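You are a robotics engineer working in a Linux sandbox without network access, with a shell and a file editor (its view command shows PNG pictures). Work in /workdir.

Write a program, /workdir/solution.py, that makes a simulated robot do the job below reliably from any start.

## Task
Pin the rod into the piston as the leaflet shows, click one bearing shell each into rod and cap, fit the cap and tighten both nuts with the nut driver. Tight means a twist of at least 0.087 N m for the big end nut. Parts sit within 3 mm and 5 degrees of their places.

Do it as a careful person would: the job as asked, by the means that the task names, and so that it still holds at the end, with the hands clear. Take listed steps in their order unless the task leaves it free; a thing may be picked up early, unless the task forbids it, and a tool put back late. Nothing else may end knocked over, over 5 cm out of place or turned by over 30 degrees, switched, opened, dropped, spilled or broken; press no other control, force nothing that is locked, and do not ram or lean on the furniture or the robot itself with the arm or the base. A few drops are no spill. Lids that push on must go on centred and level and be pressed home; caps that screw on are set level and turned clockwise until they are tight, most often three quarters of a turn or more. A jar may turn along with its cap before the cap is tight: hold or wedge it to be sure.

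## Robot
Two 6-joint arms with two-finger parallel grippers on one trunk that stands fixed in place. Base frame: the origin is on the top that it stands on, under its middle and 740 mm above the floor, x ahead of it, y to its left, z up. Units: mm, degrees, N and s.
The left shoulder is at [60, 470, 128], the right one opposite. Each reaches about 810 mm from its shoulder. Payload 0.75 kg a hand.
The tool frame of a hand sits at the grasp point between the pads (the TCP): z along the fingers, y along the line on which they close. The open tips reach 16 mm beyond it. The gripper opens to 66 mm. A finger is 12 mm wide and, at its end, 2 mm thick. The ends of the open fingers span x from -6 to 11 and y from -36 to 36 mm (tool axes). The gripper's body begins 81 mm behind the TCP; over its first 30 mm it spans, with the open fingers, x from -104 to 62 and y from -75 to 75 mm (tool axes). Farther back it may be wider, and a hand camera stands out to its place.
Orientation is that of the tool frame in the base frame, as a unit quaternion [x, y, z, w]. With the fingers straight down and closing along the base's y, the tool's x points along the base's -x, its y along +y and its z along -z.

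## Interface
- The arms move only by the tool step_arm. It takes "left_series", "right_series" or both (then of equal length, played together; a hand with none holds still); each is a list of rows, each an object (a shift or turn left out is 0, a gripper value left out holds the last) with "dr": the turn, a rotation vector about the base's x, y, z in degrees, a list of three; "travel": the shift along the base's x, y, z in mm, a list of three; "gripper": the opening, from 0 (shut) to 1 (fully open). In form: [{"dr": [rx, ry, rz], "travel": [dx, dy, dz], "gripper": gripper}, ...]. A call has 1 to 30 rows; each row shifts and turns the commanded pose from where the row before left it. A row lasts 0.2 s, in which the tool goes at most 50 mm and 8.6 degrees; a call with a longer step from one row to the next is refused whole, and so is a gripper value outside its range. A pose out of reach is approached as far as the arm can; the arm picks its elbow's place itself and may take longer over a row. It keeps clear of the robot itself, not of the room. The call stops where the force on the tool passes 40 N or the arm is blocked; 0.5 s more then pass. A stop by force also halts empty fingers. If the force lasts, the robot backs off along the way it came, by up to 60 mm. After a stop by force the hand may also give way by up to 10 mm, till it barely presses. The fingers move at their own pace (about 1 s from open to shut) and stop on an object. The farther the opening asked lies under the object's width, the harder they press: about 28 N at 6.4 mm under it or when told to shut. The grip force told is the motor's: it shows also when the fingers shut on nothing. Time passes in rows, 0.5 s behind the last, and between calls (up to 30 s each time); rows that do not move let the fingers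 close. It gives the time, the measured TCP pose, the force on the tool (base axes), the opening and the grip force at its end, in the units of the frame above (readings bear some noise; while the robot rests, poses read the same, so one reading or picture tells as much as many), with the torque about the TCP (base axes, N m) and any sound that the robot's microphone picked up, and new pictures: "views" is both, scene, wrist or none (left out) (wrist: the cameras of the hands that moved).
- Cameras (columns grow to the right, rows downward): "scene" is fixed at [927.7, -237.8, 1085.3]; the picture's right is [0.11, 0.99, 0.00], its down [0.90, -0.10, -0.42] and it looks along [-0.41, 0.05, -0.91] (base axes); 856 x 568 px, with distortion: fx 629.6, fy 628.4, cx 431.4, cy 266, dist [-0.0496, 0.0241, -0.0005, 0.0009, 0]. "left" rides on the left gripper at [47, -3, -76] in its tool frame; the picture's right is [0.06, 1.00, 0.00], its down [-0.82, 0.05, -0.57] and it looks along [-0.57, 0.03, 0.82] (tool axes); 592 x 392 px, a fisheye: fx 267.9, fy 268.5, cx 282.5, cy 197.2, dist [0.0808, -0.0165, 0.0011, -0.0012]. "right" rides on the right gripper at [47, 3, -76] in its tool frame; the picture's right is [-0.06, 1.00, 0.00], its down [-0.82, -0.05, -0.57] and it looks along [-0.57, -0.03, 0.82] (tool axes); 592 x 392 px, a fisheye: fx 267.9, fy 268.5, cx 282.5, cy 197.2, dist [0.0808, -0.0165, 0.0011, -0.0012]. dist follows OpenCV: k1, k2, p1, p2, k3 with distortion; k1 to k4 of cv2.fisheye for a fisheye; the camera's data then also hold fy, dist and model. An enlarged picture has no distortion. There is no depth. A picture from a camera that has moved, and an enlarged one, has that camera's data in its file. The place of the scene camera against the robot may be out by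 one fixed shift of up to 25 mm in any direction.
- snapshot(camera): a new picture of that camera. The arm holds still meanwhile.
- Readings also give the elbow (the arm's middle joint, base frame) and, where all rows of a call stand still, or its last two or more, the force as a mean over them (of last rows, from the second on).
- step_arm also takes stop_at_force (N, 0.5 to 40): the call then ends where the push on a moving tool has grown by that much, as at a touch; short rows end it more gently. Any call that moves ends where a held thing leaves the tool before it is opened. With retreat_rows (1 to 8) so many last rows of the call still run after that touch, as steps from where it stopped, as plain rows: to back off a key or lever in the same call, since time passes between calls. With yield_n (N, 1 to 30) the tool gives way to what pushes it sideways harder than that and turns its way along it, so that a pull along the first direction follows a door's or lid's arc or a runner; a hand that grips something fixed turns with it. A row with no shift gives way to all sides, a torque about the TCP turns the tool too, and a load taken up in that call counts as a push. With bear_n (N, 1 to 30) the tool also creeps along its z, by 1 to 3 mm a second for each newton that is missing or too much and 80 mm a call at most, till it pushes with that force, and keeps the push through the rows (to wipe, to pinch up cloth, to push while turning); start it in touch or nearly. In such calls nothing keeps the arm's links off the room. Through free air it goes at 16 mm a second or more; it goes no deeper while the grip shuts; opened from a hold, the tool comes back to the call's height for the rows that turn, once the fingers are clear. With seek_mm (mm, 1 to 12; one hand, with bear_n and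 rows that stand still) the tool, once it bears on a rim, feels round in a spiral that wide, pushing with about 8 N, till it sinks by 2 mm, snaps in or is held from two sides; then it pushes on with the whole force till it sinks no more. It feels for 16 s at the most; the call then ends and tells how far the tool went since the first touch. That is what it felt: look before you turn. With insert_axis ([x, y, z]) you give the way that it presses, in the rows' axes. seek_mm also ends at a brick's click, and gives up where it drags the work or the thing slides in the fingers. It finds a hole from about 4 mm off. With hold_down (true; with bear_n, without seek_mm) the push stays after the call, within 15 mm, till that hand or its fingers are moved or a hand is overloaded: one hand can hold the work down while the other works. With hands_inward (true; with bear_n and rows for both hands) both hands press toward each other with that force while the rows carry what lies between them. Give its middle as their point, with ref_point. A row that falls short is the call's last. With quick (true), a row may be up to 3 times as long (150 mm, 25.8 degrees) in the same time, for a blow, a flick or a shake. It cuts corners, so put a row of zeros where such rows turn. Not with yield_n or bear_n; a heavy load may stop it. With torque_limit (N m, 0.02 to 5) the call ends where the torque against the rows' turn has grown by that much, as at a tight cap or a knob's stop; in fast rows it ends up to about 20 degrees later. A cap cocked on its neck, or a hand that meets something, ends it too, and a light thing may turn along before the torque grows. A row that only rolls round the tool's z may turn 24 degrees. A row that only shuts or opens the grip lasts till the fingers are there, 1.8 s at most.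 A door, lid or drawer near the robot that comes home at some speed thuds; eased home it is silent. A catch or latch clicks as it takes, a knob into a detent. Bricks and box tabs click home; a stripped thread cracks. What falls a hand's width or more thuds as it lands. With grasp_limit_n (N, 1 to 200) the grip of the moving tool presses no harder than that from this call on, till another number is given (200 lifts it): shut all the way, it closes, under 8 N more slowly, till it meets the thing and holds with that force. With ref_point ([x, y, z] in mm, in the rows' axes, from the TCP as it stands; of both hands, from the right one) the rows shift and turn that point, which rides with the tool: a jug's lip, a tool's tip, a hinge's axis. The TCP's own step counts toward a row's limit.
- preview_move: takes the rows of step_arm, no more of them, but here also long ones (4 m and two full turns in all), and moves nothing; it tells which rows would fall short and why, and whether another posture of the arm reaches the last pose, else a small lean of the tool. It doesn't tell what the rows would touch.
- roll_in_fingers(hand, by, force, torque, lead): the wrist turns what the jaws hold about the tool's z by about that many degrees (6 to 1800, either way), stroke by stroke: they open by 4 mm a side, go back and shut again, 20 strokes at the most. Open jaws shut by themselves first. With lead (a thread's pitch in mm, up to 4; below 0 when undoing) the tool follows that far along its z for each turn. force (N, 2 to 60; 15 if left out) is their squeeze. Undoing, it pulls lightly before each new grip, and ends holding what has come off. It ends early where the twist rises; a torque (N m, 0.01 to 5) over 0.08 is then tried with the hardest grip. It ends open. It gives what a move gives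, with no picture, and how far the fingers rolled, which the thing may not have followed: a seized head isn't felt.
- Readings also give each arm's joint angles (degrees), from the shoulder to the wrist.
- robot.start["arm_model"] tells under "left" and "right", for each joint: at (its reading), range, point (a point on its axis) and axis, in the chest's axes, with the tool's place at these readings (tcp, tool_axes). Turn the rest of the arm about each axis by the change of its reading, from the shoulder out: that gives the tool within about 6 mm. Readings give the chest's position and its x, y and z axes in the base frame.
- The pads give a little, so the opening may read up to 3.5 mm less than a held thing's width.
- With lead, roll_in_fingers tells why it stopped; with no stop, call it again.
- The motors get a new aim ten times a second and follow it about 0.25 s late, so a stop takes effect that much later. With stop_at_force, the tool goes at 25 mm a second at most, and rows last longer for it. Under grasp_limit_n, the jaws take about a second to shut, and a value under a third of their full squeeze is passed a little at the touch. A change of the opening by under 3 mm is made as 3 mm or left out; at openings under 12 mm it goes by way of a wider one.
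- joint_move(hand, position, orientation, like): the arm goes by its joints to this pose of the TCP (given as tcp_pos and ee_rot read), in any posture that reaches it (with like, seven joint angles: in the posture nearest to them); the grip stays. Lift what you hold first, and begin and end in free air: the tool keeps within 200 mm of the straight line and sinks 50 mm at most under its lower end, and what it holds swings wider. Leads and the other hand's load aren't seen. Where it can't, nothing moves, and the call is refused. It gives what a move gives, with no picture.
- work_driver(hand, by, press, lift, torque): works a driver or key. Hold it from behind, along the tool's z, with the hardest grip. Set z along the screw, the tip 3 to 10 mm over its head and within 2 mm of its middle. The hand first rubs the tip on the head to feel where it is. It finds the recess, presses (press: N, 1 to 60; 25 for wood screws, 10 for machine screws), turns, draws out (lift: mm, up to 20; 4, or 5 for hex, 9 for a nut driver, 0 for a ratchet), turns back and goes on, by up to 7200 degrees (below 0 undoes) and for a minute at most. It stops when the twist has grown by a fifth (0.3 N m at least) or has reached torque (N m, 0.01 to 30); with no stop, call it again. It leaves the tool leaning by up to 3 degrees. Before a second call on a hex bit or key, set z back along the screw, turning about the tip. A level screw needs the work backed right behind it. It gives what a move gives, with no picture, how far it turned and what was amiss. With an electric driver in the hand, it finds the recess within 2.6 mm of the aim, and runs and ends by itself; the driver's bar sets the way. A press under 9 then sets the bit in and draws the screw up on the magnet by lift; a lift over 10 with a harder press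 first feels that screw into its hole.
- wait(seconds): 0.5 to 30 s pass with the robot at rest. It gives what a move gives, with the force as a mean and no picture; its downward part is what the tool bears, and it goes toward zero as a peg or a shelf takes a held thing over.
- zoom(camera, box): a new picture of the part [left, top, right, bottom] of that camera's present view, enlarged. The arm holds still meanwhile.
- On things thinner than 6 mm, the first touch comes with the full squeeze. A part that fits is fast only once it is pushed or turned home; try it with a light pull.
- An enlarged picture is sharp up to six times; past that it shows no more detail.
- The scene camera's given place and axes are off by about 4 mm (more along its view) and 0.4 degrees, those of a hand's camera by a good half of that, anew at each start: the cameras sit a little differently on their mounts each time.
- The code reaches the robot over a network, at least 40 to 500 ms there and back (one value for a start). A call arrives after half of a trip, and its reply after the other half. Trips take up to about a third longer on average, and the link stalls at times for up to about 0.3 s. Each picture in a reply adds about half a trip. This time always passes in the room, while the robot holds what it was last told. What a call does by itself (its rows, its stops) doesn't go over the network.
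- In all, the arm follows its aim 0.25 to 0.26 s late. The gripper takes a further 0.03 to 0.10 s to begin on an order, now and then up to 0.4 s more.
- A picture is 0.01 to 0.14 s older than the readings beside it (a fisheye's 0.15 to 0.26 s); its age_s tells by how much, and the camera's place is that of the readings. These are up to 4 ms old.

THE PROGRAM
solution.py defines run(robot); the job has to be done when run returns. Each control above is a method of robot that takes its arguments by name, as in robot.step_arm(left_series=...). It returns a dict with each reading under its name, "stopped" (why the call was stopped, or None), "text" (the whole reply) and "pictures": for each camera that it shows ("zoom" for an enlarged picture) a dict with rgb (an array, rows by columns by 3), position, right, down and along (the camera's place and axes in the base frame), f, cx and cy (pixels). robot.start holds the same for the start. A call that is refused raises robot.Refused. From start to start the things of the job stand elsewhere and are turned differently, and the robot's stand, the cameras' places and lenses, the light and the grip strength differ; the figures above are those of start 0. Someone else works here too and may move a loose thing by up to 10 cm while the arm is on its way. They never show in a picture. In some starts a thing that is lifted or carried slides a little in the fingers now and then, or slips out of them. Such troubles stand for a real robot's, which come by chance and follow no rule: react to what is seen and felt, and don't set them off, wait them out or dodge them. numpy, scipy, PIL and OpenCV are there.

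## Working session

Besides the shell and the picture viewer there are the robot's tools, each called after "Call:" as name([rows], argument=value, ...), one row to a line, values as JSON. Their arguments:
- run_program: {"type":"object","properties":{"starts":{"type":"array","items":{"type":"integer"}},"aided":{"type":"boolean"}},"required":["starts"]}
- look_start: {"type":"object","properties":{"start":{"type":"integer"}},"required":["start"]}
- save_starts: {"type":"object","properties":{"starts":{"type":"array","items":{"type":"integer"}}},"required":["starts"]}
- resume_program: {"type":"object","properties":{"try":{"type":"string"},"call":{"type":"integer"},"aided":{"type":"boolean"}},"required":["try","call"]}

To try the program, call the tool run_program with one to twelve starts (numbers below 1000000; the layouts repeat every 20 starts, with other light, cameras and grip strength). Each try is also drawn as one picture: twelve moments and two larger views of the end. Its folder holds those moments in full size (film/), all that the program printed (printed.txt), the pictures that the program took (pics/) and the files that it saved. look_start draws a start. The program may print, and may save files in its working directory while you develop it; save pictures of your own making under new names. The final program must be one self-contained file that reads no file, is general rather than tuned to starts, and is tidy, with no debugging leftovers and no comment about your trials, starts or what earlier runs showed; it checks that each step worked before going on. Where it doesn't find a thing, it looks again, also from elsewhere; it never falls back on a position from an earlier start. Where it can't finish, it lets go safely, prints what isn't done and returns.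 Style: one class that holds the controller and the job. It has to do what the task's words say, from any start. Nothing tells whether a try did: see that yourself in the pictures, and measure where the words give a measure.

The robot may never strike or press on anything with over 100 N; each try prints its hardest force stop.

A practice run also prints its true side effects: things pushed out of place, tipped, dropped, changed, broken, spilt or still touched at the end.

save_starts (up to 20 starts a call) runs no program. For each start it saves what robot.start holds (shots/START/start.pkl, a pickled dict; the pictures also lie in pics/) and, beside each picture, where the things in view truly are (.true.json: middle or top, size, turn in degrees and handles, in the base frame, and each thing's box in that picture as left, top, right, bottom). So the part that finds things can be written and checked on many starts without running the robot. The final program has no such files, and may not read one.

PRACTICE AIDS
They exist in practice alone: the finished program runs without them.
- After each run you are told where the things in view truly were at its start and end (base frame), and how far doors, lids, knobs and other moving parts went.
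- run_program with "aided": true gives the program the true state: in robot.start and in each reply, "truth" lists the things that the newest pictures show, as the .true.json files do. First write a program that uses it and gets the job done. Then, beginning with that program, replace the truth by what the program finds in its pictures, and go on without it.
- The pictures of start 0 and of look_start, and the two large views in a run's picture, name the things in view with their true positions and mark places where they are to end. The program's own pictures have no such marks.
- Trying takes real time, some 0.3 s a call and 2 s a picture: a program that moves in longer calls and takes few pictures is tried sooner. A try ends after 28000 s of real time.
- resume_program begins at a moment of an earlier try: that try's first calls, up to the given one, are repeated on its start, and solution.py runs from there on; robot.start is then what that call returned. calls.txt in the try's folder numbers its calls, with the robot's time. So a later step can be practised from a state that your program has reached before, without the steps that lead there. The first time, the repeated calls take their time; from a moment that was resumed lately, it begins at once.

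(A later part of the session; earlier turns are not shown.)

```bash
cd /workdir && ls . src dev runs && wc -l src/*.py
```

```text
.:
build.py
dev
lay.py
mont.py
pics
runs
shots
solution.py
src
start0

dev:
__pycache__
an1.py
an10.py
an11.py
an12.py
an2.py
an3.py
an4.py
an5.py
an6.py
an7.py
an8.py
an9.py
ba.py
ba1.py
ba2.py
cache
calls.py
cams0.pkl
cams1.pkl
cams1b.pkl
core.py
dial.py
dial2.py
dial3.py
dv.py
err_0.pkl
err_13.pkl
err_5.pkl
fing.pkl
fing.py
fit2.pkl
geo.py
kin.py
m1.py
m2.py
off.py
plot.py
pmodel.py
rec.py
s1.py
st1.py
st2.py
study.py
t1.py
t_arm.py
t_ctl.py
t_ctl2.py
t_ctl3.py
t_ctl4.py
t_ctl5.py
t_err.py
t_err2.py
t_fing.py
t_mount.py
t_noise.py
t_scene.py
t_set.py
t_set2.py
t_set3.py
t_set4.py
t_zoom.py
tools.py
tri0.py
tri1.py
tri2.py
x1.py
x2.py
x3.py
x4.py
x5.py
x_collect.py
x_creep.py

runs:
002_start2
003_start11
003_start13
003_start14
003_start17
003_start18
003_start6
003_start8
004_start0
005_start14
005_start8
006_start0
006_start1
007_start0
008_start0
009_start0
009_start1
009_start12
009_start13
009_start17
009_start19
009_start3
009_start4
009_start6
009_start7
010_start0
010_start13
010_start5
011_start2
011_start4
012_start0
013_start0
014_start0
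015_start0
016_start0
017_start0
018_start0
019_start0
020_start1
020_start12
020_start7
021_start0
022_start0
023_start0
024_start2
024_start9
025_start0
026_start0
027_start0
028_start0
029_start0
030_start0

src:
a_geometry.py
b_models.py
c_fit.py
d_arm.py
e_job.py
f_steps.py
g_leaflet.py
  267 src/a_geometry.py
  187 src/b_models.py
  169 src/c_fit.py
  222 src/d_arm.py
  447 src/e_job.py
  125 src/f_steps.py
   10 src/g_leaflet.py
 1427 total
```

```bash
cd /workdir && cat src/a_geometry.py src/b_models.py
```

```text
import functools
import itertools
from types import SimpleNamespace as Record

import cv2
import numpy as np
from scipy.linalg import block_diag
from scipy.ndimage import maximum_filter
from scipy.spatial.transform import Rotation

X, Y, Z = np.eye(3)


# ---------------------------------------------------------------- poses

def pose(shift=(0, 0, 0), turn=(0, 0, 0)):
    """A 4 x 4 pose from a shift (mm) and a rotation vector (degrees)."""
    out = np.eye(4)
    out[:3, :3] = cv2.Rodrigues(np.radians(np.asarray(turn, float)))[0]
    out[:3, 3] = shift
    return out


def frame(origin, x, y, z):
    out = np.eye(4)
    out[:3] = np.array([x, y, z, origin], float).T
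    return out


def inv(T):
    out = np.eye(4)
    out[:3, :3] = T[:3, :3].T
    out[:3, 3] = -T[:3, :3].T @ T[:3, 3]
    return out


def apply(T, points):
    return np.asarray(points, float) @ T[:3, :3].T + T[:3, 3]


def turn_of(T):
    """The rotation vector of a pose, in degrees."""
    return Rotation.from_matrix(T[:3, :3]).as_rotvec(degrees=True)


def twist_of(T):
    """The six numbers from which pose() makes T."""
    return np.r_[T[:3, 3], turn_of(T)]


def unit(v):
    v = np.asarray(v, float)
    return v / np.maximum(np.linalg.norm(v, axis=-1, keepdims=True), 1e-12)


def norm(v):
    return float(np.linalg.norm(v))


# ---------------------------------------------------------------- shapes

def loft(rings, step=1.5, bare=(), crease=24):
    """A solid through rings of corners: its faces as triangles and points along its edges.

    Rings listed in bare give no edges; edges flatter than crease degrees count as outline only.
    """
    rings = np.array(rings, float)
    along = rings[-1].mean(0) - rings[0].mean(0)
    middle = rings[len(rings) // 2]
    if np.cross(middle, np.roll(middle, -1, 0)).sum(0) @ along < 0:
        rings = rings[:, ::-1]
    ahead = np.roll(rings, -1, 1)
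    sides = unit(np.cross(ahead[1:] - rings[:-1], rings[1:] - ahead[:-1]))
    count = rings.shape[1]
    ends = [sign * unit(np.cross(rings[k], ahead[k]).sum(0)) for k, sign in ((0, -1), (-1, 1))]
    normals = np.concatenate([[np.tile(ends[0], (count, 1))], sides, [np.tile(ends[1], (count, 1))]])
    hubs = [np.tile(rings[k].mean(0), (count, 1)) for k in (0, -1)]
    triangles = np.concatenate([
        np.stack([rings[:-1], ahead[:-1], ahead[1:]], 2).reshape(-1, 3, 3),
        np.stack([rings[:-1], ahead[1:], rings[1:]], 2).reshape(-1, 3, 3),
        np.stack([hubs[0], ahead[0], rings[0]], 1), np.stack([hubs[1], rings[-1], ahead[-1]], 1)])
    facing = np.concatenate([sides.reshape(-1, 3)] * 2 + [normals[0], normals[-1]])
    shown = [k for k in range(len(rings)) if k not in bare]
    edges = np.concatenate([
        np.stack([rings, ahead, normals[:-1], normals[1:]], 2)[shown].reshape(-1, 4, 3),
        np.stack([rings[:-1], rings[1:], sides, np.roll(sides, 1, 1)], 2).reshape(-1, 4, 3)])
    return edge_points(edges, step, crease, triangles, facing)


def edge_points(edges, step, crease, triangles=np.zeros((0, 3, 3)), facing=np.zeros((0, 3))):
    """A shape from edges given as start, end and the normals of the two faces that meet there."""
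    counts = np.maximum(1, np.round(np.linalg.norm(edges[:, 1] - edges[:, 0], axis=1) / step)).astype(int)
    a, b, left, right = np.repeat(edges, counts, 0).transpose(1, 0, 2)
    share = np.concatenate([(np.arange(n) + 0.5) / n for n in counts])[:, None]
    return Record(points=a + (b - a) * share, tangents=unit(b - a), left=left, right=right,
                  sharp=(left * right).sum(1) < np.cos(np.radians(crease)),
                  triangles=triangles, facing=facing)


def lift(outline, axis, height):
    """Flat corners as points in the plane at this height along axis 0, 1 or 2."""
    return np.insert(np.asarray(outline, float), axis, height, axis=1)


def prism(outline, axis, low, high, **options):
    return loft([lift(outline, axis, low), lift(outline, axis, high)], **options)


def rectangle(u0, u1, v0, v1):
    return np.array([(u0, v0), (u1, v0), (u1, v1), (u0, v1)], float)


def block(x0, x1, y0, y1, z0, z1, **options):
    return prism(rectangle(x0, x1, y0, y1), 2, z0, z1, **options)


def arc(radius, start=0, end=360, count=32, centre=(0, 0)):
    angles = np.radians(np.linspace(start, end, count, endpoint=abs(end - start) < 360))
    return np.c_[np.cos(angles), np.sin(angles)] * radius + centre


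def lathe(profile, axis, centre=(0, 0), count=32, **options):
    """A turned solid from (radius, height) pairs."""
    return loft([lift(arc(r, count=count, centre=centre), axis, h) for r, h in profile], **options)


def marking(outline, axis, height, side, step=1.5):
    """A closed line on a face, such as the rim of a hole."""
    ring = lift(outline, axis, height)
    normal = np.tile(np.eye(3)[axis] * side, (len(ring), 1))
    shape = edge_points(np.stack([ring, np.roll(ring, -1, 0), normal, normal], 1), step, 0)
    shape.sharp[:] = True
    return shape


def moved(T, shape):
    R = T[:3, :3].T
    return Record(points=apply(T, shape.points), tangents=shape.tangents @ R, left=shape.left @ R,
                  right=shape.right @ R, sharp=shape.sharp, triangles=apply(T, shape.triangles),
                  facing=shape.facing @ R)


def joined(shapes):
    return Record(**{key: np.concatenate([vars(s)[key] for s in shapes]) for key in vars(shapes[0])})


def trimmed(shape, keep):
    """The same solid with only some of its edge points."""
    return Record(**{key: value if key in ("triangles", "facing") else value[keep]
                     for key, value in vars(shape).items()})


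# ---------------------------------------------------------------- pictures

def camera_pose(picture):
    T = frame(picture["position"], picture["right"], picture["down"], picture["along"])
    u, _, v = np.linalg.svd(T[:3, :3])
    T[:3, :3] = u @ v
    return T


def project(picture, points):
    """Pixels of points given in the camera's axes."""
    points = np.asarray(points, float).reshape(-1, 3)
    depth = np.maximum(points[:, 2:], 1e-3)
    flat = points[:, :2] / depth
    k = picture.get("dist")
    if picture.get("model") == "fisheye":
        r = np.maximum(np.linalg.norm(flat, axis=1, keepdims=True), 1e-9)
        a = np.arctan(r)
        flat = flat / r * a * (1 + k[0] * a ** 2 + k[1] * a ** 4 + k[2] * a ** 6 + k[3] * a ** 8)
    elif k is not None:
        r2 = np.minimum((flat ** 2).sum(1, keepdims=True), 2.0)
        x, y = flat[:, :1], flat[:, 1:]
        flat = (flat * (1 + k[0] * r2 + k[1] * r2 ** 2 + k[4] * r2 ** 3)
                + np.c_[2 * k[2] * x * y + k[3] * (r2 + 2 * x * x), k[2] * (r2 + 2 * y * y) + 2 * k[3] * x * y])
    return flat * [picture["f"], picture.get("fy", picture["f"])] + [picture["cx"], picture["cy"]]


def rays(picture, pixels):
    """Unit directions, in the camera's axes, of pixels."""
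    pixels = np.asarray(pixels, float).reshape(-1, 1, 2)
    K = np.array([[picture["f"], 0, picture["cx"]], [0, picture.get("fy", picture["f"]), picture["cy"]], [0, 0, 1]])
    k = np.asarray(picture.get("dist", np.zeros(5)), float)
    undo = cv2.fisheye.undistortPoints if picture.get("model") == "fisheye" else cv2.undistortPoints
    flat = undo(pixels, K, k).reshape(-1, 2)
    return unit(np.c_[flat, np.ones(len(flat))])


def hidden(points, solids, slack=0.6):
    """Which points lie behind one of the solids, all given in the camera's axes."""
    distance = np.linalg.norm(points, axis=1)
    way = (points / distance[:, None]).astype(np.float32)
    out = np.zeros(len(points), bool)
    for triangles, facing in solids:
        offset = (triangles[:, 0] * facing).sum(1)
        front = (offset < -1e-6) & (triangles[:, :, 2].max(1) > 0)
        if not front.any():
            continue
        corners, facing, offset = triangles[front], facing[front], offset[front]
        centre = corners.reshape(-1, 3).mean(0)
        radius = np.linalg.norm(corners - centre, axis=2).max()
        near = np.nonzero(np.linalg.norm(np.cross(way, centre), axis=1) < radius)[0]
        walls = np.cross(corners, np.roll(corners, -1, 1))
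        volume = (walls[:, 0] * corners[:, 2]).sum(1)
        walls = (walls * np.sign(volume)[:, None, None]).astype(np.float32)
        w = way[near]
        i, j = np.nonzero((w @ walls[:, 0].T > 0) & (w @ walls[:, 1].T > 0) & (w @ walls[:, 2].T > 0))
        reach = offset[j] / np.minimum((w[i] * facing[j]).sum(1), -1e-9)
        crossings = -np.sign(volume[j]) * (reach < distance[near[i]] - slack)
        out[near] |= np.bincount(i, crossings, len(near)) > 0.5
    return out


def visible_edges(picture, camera, bodies, spacing=4.0):
    """For each (shape, pose), the numbers of its edge points that the picture should show."""
    height, width = picture["rgb"].shape[:2]
    back = inv(camera)
    local = [back @ T for _, T in bodies]
    solids = [(apply(L, s.triangles), s.facing @ L[:3, :3].T) for (s, _), L in zip(bodies, local)]
    out = []
    for (shape, _), L in zip(bodies, local):
        sight = unit(shape.points - inv(L)[:3, 3])
        a, b = (sight * shape.left).sum(1), (sight * shape.right).sum(1)
        index = np.nonzero((a * b < 0) | shape.sharp & (np.minimum(a, b) < 0))[0]
        points = apply(L, shape.points[index])
        pixels = project(picture, points)
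        keep = ((points[:, 2] > 8) & (unit(points)[:, 2] > 0.47) & (pixels > 4).all(1)
                & (pixels < [width - 5, height - 5]).all(1)
                & (np.abs((sight[index] * shape.tangents[index]).sum(1)) < 0.97))
        index, points, pixels = index[keep], points[keep], pixels[keep]
        keep = ~hidden(points, solids)
        index, pixels = index[keep], pixels[keep]
        out.append(index[np.unique((pixels // spacing) @ [1, 4096], return_index=True)[1]])
    return out


def edge_pixels(picture, L, shape, index):
    """Pixels and picture normals of a shape's edge points, at pose L in the camera's axes."""
    pixels = project(picture, apply(L, shape.points[index]))
    along = unit(project(picture, apply(L, shape.points[index] + 0.05 * shape.tangents[index])) - pixels)
    return pixels, np.c_[-along[:, 1], along[:, 0]]


def edge_image(picture):
    """The picture as the edge search reads it: dark tones lifted, lightly smoothed."""
    if "tones" not in picture:
        picture["tones"] = cv2.GaussianBlur(16 * np.sqrt(picture["rgb"].astype(np.float32) + 6), (0, 0), 0.7)
    return picture["tones"]


def edge_candidates(picture, pixels, normals, reach, count=4):
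    """The strongest edges across each point: their offsets along the normal, and strengths."""
    offsets = np.arange(-reach - 2, reach + 3, dtype=np.float32)
    along = np.c_[normals[:, 1], -normals[:, 0]]
    profile = 0
    for side in (-2.0, -1.0, 0.0, 1.0, 2.0):
        at = ((pixels + side * along)[:, None] + offsets[None, :, None] * normals[:, None]).astype(np.float32)
        profile = profile + cv2.remap(edge_image(picture), at[..., 0], at[..., 1], cv2.INTER_LINEAR,
                                      borderMode=cv2.BORDER_REPLICATE) / 5
    slope = np.sqrt(((profile[:, 2:] - profile[:, :-2]) ** 2).mean(2)) / 2
    before, at, after = slope[:, :-2], slope[:, 1:-1], slope[:, 2:]
    peaks = np.where((at >= before) & (at > after), at, 0)
    best = np.argsort(-peaks, 1)[:, :count]
    shift = (before - after) / np.minimum(2 * (before - 2 * at + after), -1e-6)
    return (np.take_along_axis(shift.clip(-0.5, 0.5), best, 1) + best - reach,
            np.take_along_axis(peaks, best, 1))


# ---------------------------------------------------------------- the things of the job
# The world is the board's frame: its origin lies on the table under the piston's axis, x runs along
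# the wrist pin away from the robot and y along the board towards the nut driver.

BOARD_TOP, PIN_HEIGHT, ROD_LENGTH, STUD_Y, STUD_TOP, CAP_BOSS, NUT_HEIGHT = 15.0, 46.0, 120.0, 31.0, 31.0, 24.0, 9.0
HOMES = {"piston": (0, 0, 0), "rod": (-70, -160, 151.6), "pin": (60, -150, 34.5), "cap": (-70, 160, 48),
         "shell 1": (60, -270, 46.5), "shell 2": (-40, -270, 46.5), "driver": (20, 280, BOARD_TOP)}


def both_sides(outline):
    outline = np.array(outline, float)
    return np.r_[outline, (outline * [-1, 1])[::-1]]


def mirrored(boxes, axis):
    """Boxes (x0, x1, y0, y1, z0, z1) together with their mirror images."""
    boxes = np.array(boxes, float).reshape(-1, 3, 2)
    images = boxes.copy()
    images[:, axis] = -boxes[:, axis, ::-1]
    return np.r_[boxes, images].reshape(-1, 6)


def shifted(boxes, x, y):
    return np.array(boxes, float).reshape(-1, 6) + [x, x, y, y, 0, 0]


def blind(shape):
    """A solid that only hides what lies behind it."""
    return trimmed(shape, np.zeros(len(shape.points), bool))


def model(shapes, boxes):
    """What a thing looks like, and the boxes that the hands keep out of."""
    return Record(shape=joined(shapes), boxes=np.array(boxes, float).reshape(-1, 6))


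def board_model():
    def vee(width, mouth, top, bottom):
        return [(width, BOARD_TOP), (width, top), (mouth, top), (0, bottom), (-mouth, top), (-width, top),
                (-width, BOARD_TOP)]

    def at(name, *shapes):
        return moved(pose((*HOMES[name][:2], 0)), joined(shapes))

    shapes = [prism(rectangle(-170, 130, -340, 340), 2, 0, 13.5, step=4, bare=(0,)),
              marking(rectangle(108.8, 125, -85, 85), 2, 15.2, 1, step=3), block(-46, 46, -56, 56, 15, 29)]
    for s in (-1, 1):
        shapes.append(prism(np.array([(40.2, 29), (56, 29), (56, 161), (44, 161), (40.2, 153)]) * [s, 1], 0, -22, 22))
        shapes += [prism(np.array([(11.2, 133), (22, 133), (22, 161), (15, 161), (11.2, 153)]) * [t, 1],
                         1, s * 32, s * 40.2) for t in (-1, 1)]
        shapes += [at("rod", block(-20.8, 20.8, s * 27.1, s * 39.7, 15, 129.3)),
                   at("pin", prism(vee(16.4, 8.3, 31, 23), 0, s * 12, s * 20))]
    shapes += [at("rod", block(-20.8, 20.8, -27.1, 27.1, 15, 42.7)), at("cap", block(-15.8, 15.8, -34.9, 34.9, 15, 18.3)),
               at("driver", block(-20, 20, -20, 20, 15, 45), marking(arc(8.65), 2, 45, 1))]
    shapes += [at(name, prism(vee(29.3, 21.2, 37, 16), 0, -6, 6)) for name in ("shell 1", "shell 2")]
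    boxes = [[(-900, 900, -1200, 1200, -100, 0), (-170, 130, -340, 340, 0, 15), (-46, 46, -56, 56, 0, 29),
              (57, 63, 137, 143, 0, 20), (57, 63, 187, 193, 0, 20)],
             mirrored([(-22, 22, 40.2, 56, 0, 161), *mirrored([(11.2, 22, 32, 45, 133, 161)], 0)], 1),
             shifted([*mirrored([(-21, 21, 27, 40, 0, 130)], 1), (-21, 21, -40, 40, 0, 43)], *HOMES["rod"][:2]),
             shifted(mirrored([(12, 20, -16.4, 16.4, 0, 31)], 0), *HOMES["pin"][:2]),
             shifted((-16, 16, -35, 35, 0, 19), *HOMES["cap"][:2]),
             shifted((-20, 20, -20, 20, 0, 45), *HOMES["driver"][:2])]
    boxes += [shifted((-6, 6, -29.3, 29.3, 0, 37), *HOMES[name][:2]) for name in ("shell 1", "shell 2")]
    return model(shapes, np.concatenate(boxes))


def piston_model():
    """It stands on its crown. A ring shuts the bore at -x, so the pin goes in from +x."""
    shapes = [lathe([(36, 15), (36, 30)], 2, count=48), marking(arc(7, centre=(0, PIN_HEIGHT)), 0, -28.8, -1)]
    for s in (-1, 1):
        shapes += [prism(both_sides([(18, 30), (15.8, 55), (8, 62)]), 0, s * 10.9, s * 29),
                   marking(arc(10.15, centre=(0, PIN_HEIGHT)), 0, s * 29, s),
                   marking(arc(9.1, centre=(0, PIN_HEIGHT)), 0, s * 10.9, -s),
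                   prism(np.r_[arc(36, 50.3, 129.7, 11), arc(31.8, 136.3, 43.7, 11)] * [1, s], 2, 30, 67)]
        webs = joined([block(s * 20, s * 22.9, t * 15, t * 24.5, 30, 56) for t in (-1, 1)])
        shapes.append(trimmed(webs, (webs.points[:, 2] > 55.9) & (np.abs(np.abs(webs.points[:, 1]) - 19) < 3.5)))
    return model(shapes, [(-35, 35, -10, 10, 15, 30), (-30, 30, -20, 20, 15, 30),
                          *mirrored([(10.9, 29, -16.5, 16.5, 15, 55), (10.9, 29, -11, 11, 15, 62),
                                     (20, 23, -25, 25, 15, 56)], 0),
                          *mirrored([(-23, 23, 22, 29, 15, 67), (-14, 14, 29, 36, 15, 67), (-20, 20, 29, 33, 15, 67)], 1)])


def rod_model():
    """Its origin is the middle of the big end; z runs along the studs and x along the bores."""
    big_end = np.r_[[(12, -40.1), (26.3, -21.7), (39, -21.7), (39, 0)], arc(23.5, 0, -180, 25),
                    [(-39, 0), (-39, -21.7), (-26.3, -21.7), (-12, -40.1)]]
    shapes = [prism(big_end, 0, -10, 10, step=1), prism(both_sides([(12, -40.1), (8.1, -106.9)]), 0, -7, 7),
              lathe([(15.5, -10), (15.5, 10)], 0, (0, -ROD_LENGTH), step=1)]
    for s in (-1, 1):
        shapes += [lathe([(3, 0), (3, STUD_TOP - 1), (2, STUD_TOP)], 2, (0, s * STUD_Y), 16, step=0.7, crease=50),
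                   marking(arc(9.1, centre=(0, -ROD_LENGTH)), 0, s * 10, s)]
    return model(shapes, [(-10, 10, -15.5, 15.5, -135.5, -104.5), (-7, 7, -11, 11, -105, -40),
                          (-10, 10, -22, 22, -40, -22),
                          *mirrored([(-10, 10, 22, 39, -22, 0), (-3, 3, 28, 34, 0, STUD_TOP)], 1)])


def cap_model():
    """Its origin is the middle of its bore; z points out of the split face."""
    arch = prism(np.r_[[(17.5, -29), (21.6, -24), (23.51, -24)], arc(23.5, 0, -180, 25),
                       [(-23.51, -24), (-21.6, -24), (-17.5, -29)]], 0, -10, 10, step=1)
    shapes = [trimmed(arch, (np.abs(arch.points[:, 1]) < 23.2) | (arch.points[:, 2] > -3))]
    for s in (-1, 1):
        boss = prism(both_sides([(10, 23.5), (10, 34.9), (5.9, 39)]) * [1, s], 2, -CAP_BOSS, 0, step=1)
        hole = arc(3.45, count=16, centre=(0, s * STUD_Y))
        shapes += [trimmed(boss, np.abs(boss.points[:, 1]) > 23.8), marking(hole, 2, 0, 1), marking(hole, 2, -CAP_BOSS, -1)]
    return model(shapes, [(-10, 10, -21, 21, -29, -22), *mirrored([(-10, 10, 21, 39, -CAP_BOSS, 0)], 1)])


def shell_model():
    """It lies in its frame as the cap does."""
    return model([prism(np.r_[arc(23.4, 0, -180, 25), arc(21.9, -180, 0, 25)], 0, -10.4, 10.4, step=1)],
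                 [(-10.4, 10.4, -15, 15, -23.4, -21.9), *mirrored([(-10.4, 10.4, 17, 23.4, -16, 0)], 1)])


def pin_model():
    return model([lathe([(7.6, -28), (9, -25.75), (9, 25.75), (7.6, 28)], 0, step=1, crease=50)]
                 + [marking(arc(5.43), 0, s * 28, s) for s in (-1, 1)], (-28, 28, -9, 9, -9, 9))


def hexagon(across, height):
    """Its flats face along x."""
    return lift(arc(across / np.sqrt(3), 30, 390, 6), 2, height)


def nut_model():
    return model([loft([hexagon(10, 0), hexagon(10, NUT_HEIGHT)], step=0.5),
                  marking(arc(3.1, count=24), 2, NUT_HEIGHT, 1, step=0.5)], (-5, 5, -5.5, 5.5, 0, NUT_HEIGHT))


def driver_model():
    """Its origin is the mouth of the socket; z runs up to the handle."""
    return model([loft([hexagon(22, 39), hexagon(27.7, 43.6), hexagon(27.7, 93.5), hexagon(22, 98)], crease=50),
                  lathe([(4, 14), (4, 39)], 2), lathe([(7.5, 0), (7.5, 14)], 2, step=1)],
                 [(-14, 14, -15.5, 15.5, 39, 98), (-7.5, 7.5, -7.5, 7.5, 0, 39)])


def leaflet_model():
    """Its frame lies in its face: the origin is the middle of the foot edge and z runs up the page."""
    card = block(-2, 0, -210, 210, 0, 304, step=6)
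    return model([trimmed(card, card.points[:, 0] > -0.5), marking(rectangle(-202, 202, 7, 273), 0, 0.1, 1, step=8)],
                 [(-8, 0, -210, 210, 0, 304), (-90, 0, -210, 210, 0, 130)])


LEAFLET_LEAN = pose((96, 0, 1), (0, -29.5, 0))


# ---------------------------------------------------------------- the hand, in the tool's axes

PAD = np.array([3.3, 0, 16.1])
FINGER_SECTIONS = [(16.1, -1.6, 8.2, 0, 0.8), (0, -7.3, 11.3, 1.7, 7.1), (-25, -16.4, 16.4, 4.3, 19.7),
                   (-40, -21.8, 19, 5.8, 26), (-46, -24, 24, 6.4, 42), (-76, -30, 22, 9, 42)]
FINGER_EDGES = [((8.23, 0.05, 16.43), (-1.6, -0.19, 15.83)), ((-1.6, -0.19, 15.83), (-19.2, 4.72, -32.8)),
                ((9.48, -0.06, 13.9), (15.86, 17.55, -20.9)), ((1.7, 1.9, -2.2), (-10.5, 5.24, -36.3)),
                ((2.1, 1.86, -1.8), (6.01, 4.0, -22.6)), ((9.0, 0.5, 12.3), (15.3, 4.08, -20.9))]
PALM_BOXES = np.array([(-22, 22, -76, 76, -111, -76), (34, 63, -17, 17, -98, -66), (-119, -60, -28, 28, -146, -89),
                       (-62, 36, -26, 26, -200, -105)], float)
CAMERA_MOUNTS = {"left": pose((47.1, -2.8, -75.5), (-28.07, -26.4, 83.6)),
                 "right": pose((46.94, 2.83, -76.07), (-26.84, -28.52, 90.2))}


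def finger_rings(gap, side):
    return np.array([lift(rectangle(x0, x1, side * (gap / 2 + y0), side * (gap / 2 + y1)), 2, z)
                     for z, x0, x1, y0, y1 in FINGER_SECTIONS])


def hand_boxes(gap):
    fingers = [(b[1], b[2], gap / 2 + a[3], gap / 2 + b[4], b[0], a[0])
               for a, b in zip(FINGER_SECTIONS, FINGER_SECTIONS[1:])]
    return np.r_[PALM_BOXES, mirrored(fingers, 1)]


@functools.cache
def hand_shape(gap):
    """The hand as something that hides things."""
    return blind(joined([loft(finger_rings(gap, s) * [1.04, 1, 1] + [0, 0, 0.6], step=99) for s in (-1, 1)]
                        + [block(*box, step=99) for box in PALM_BOXES[[0, 2, 3]]]))


def finger_lines(gap):
    """The edges of the fingers that the hand's own camera always sees."""
    lines = np.array([(np.array(line) + [0, gap / 2, 0]) * [1, s, 1] for line in FINGER_EDGES for s in (-1, 1)])
    shape = edge_points(np.concatenate([lines, np.tile(X, (len(lines), 2, 1))], 1), 1.0, 0)
    shape.left = shape.right = unit(CAMERA_MOUNTS["left"][:3, 3] - shape.points)
    shape.sharp[:] = True
    return shape
```

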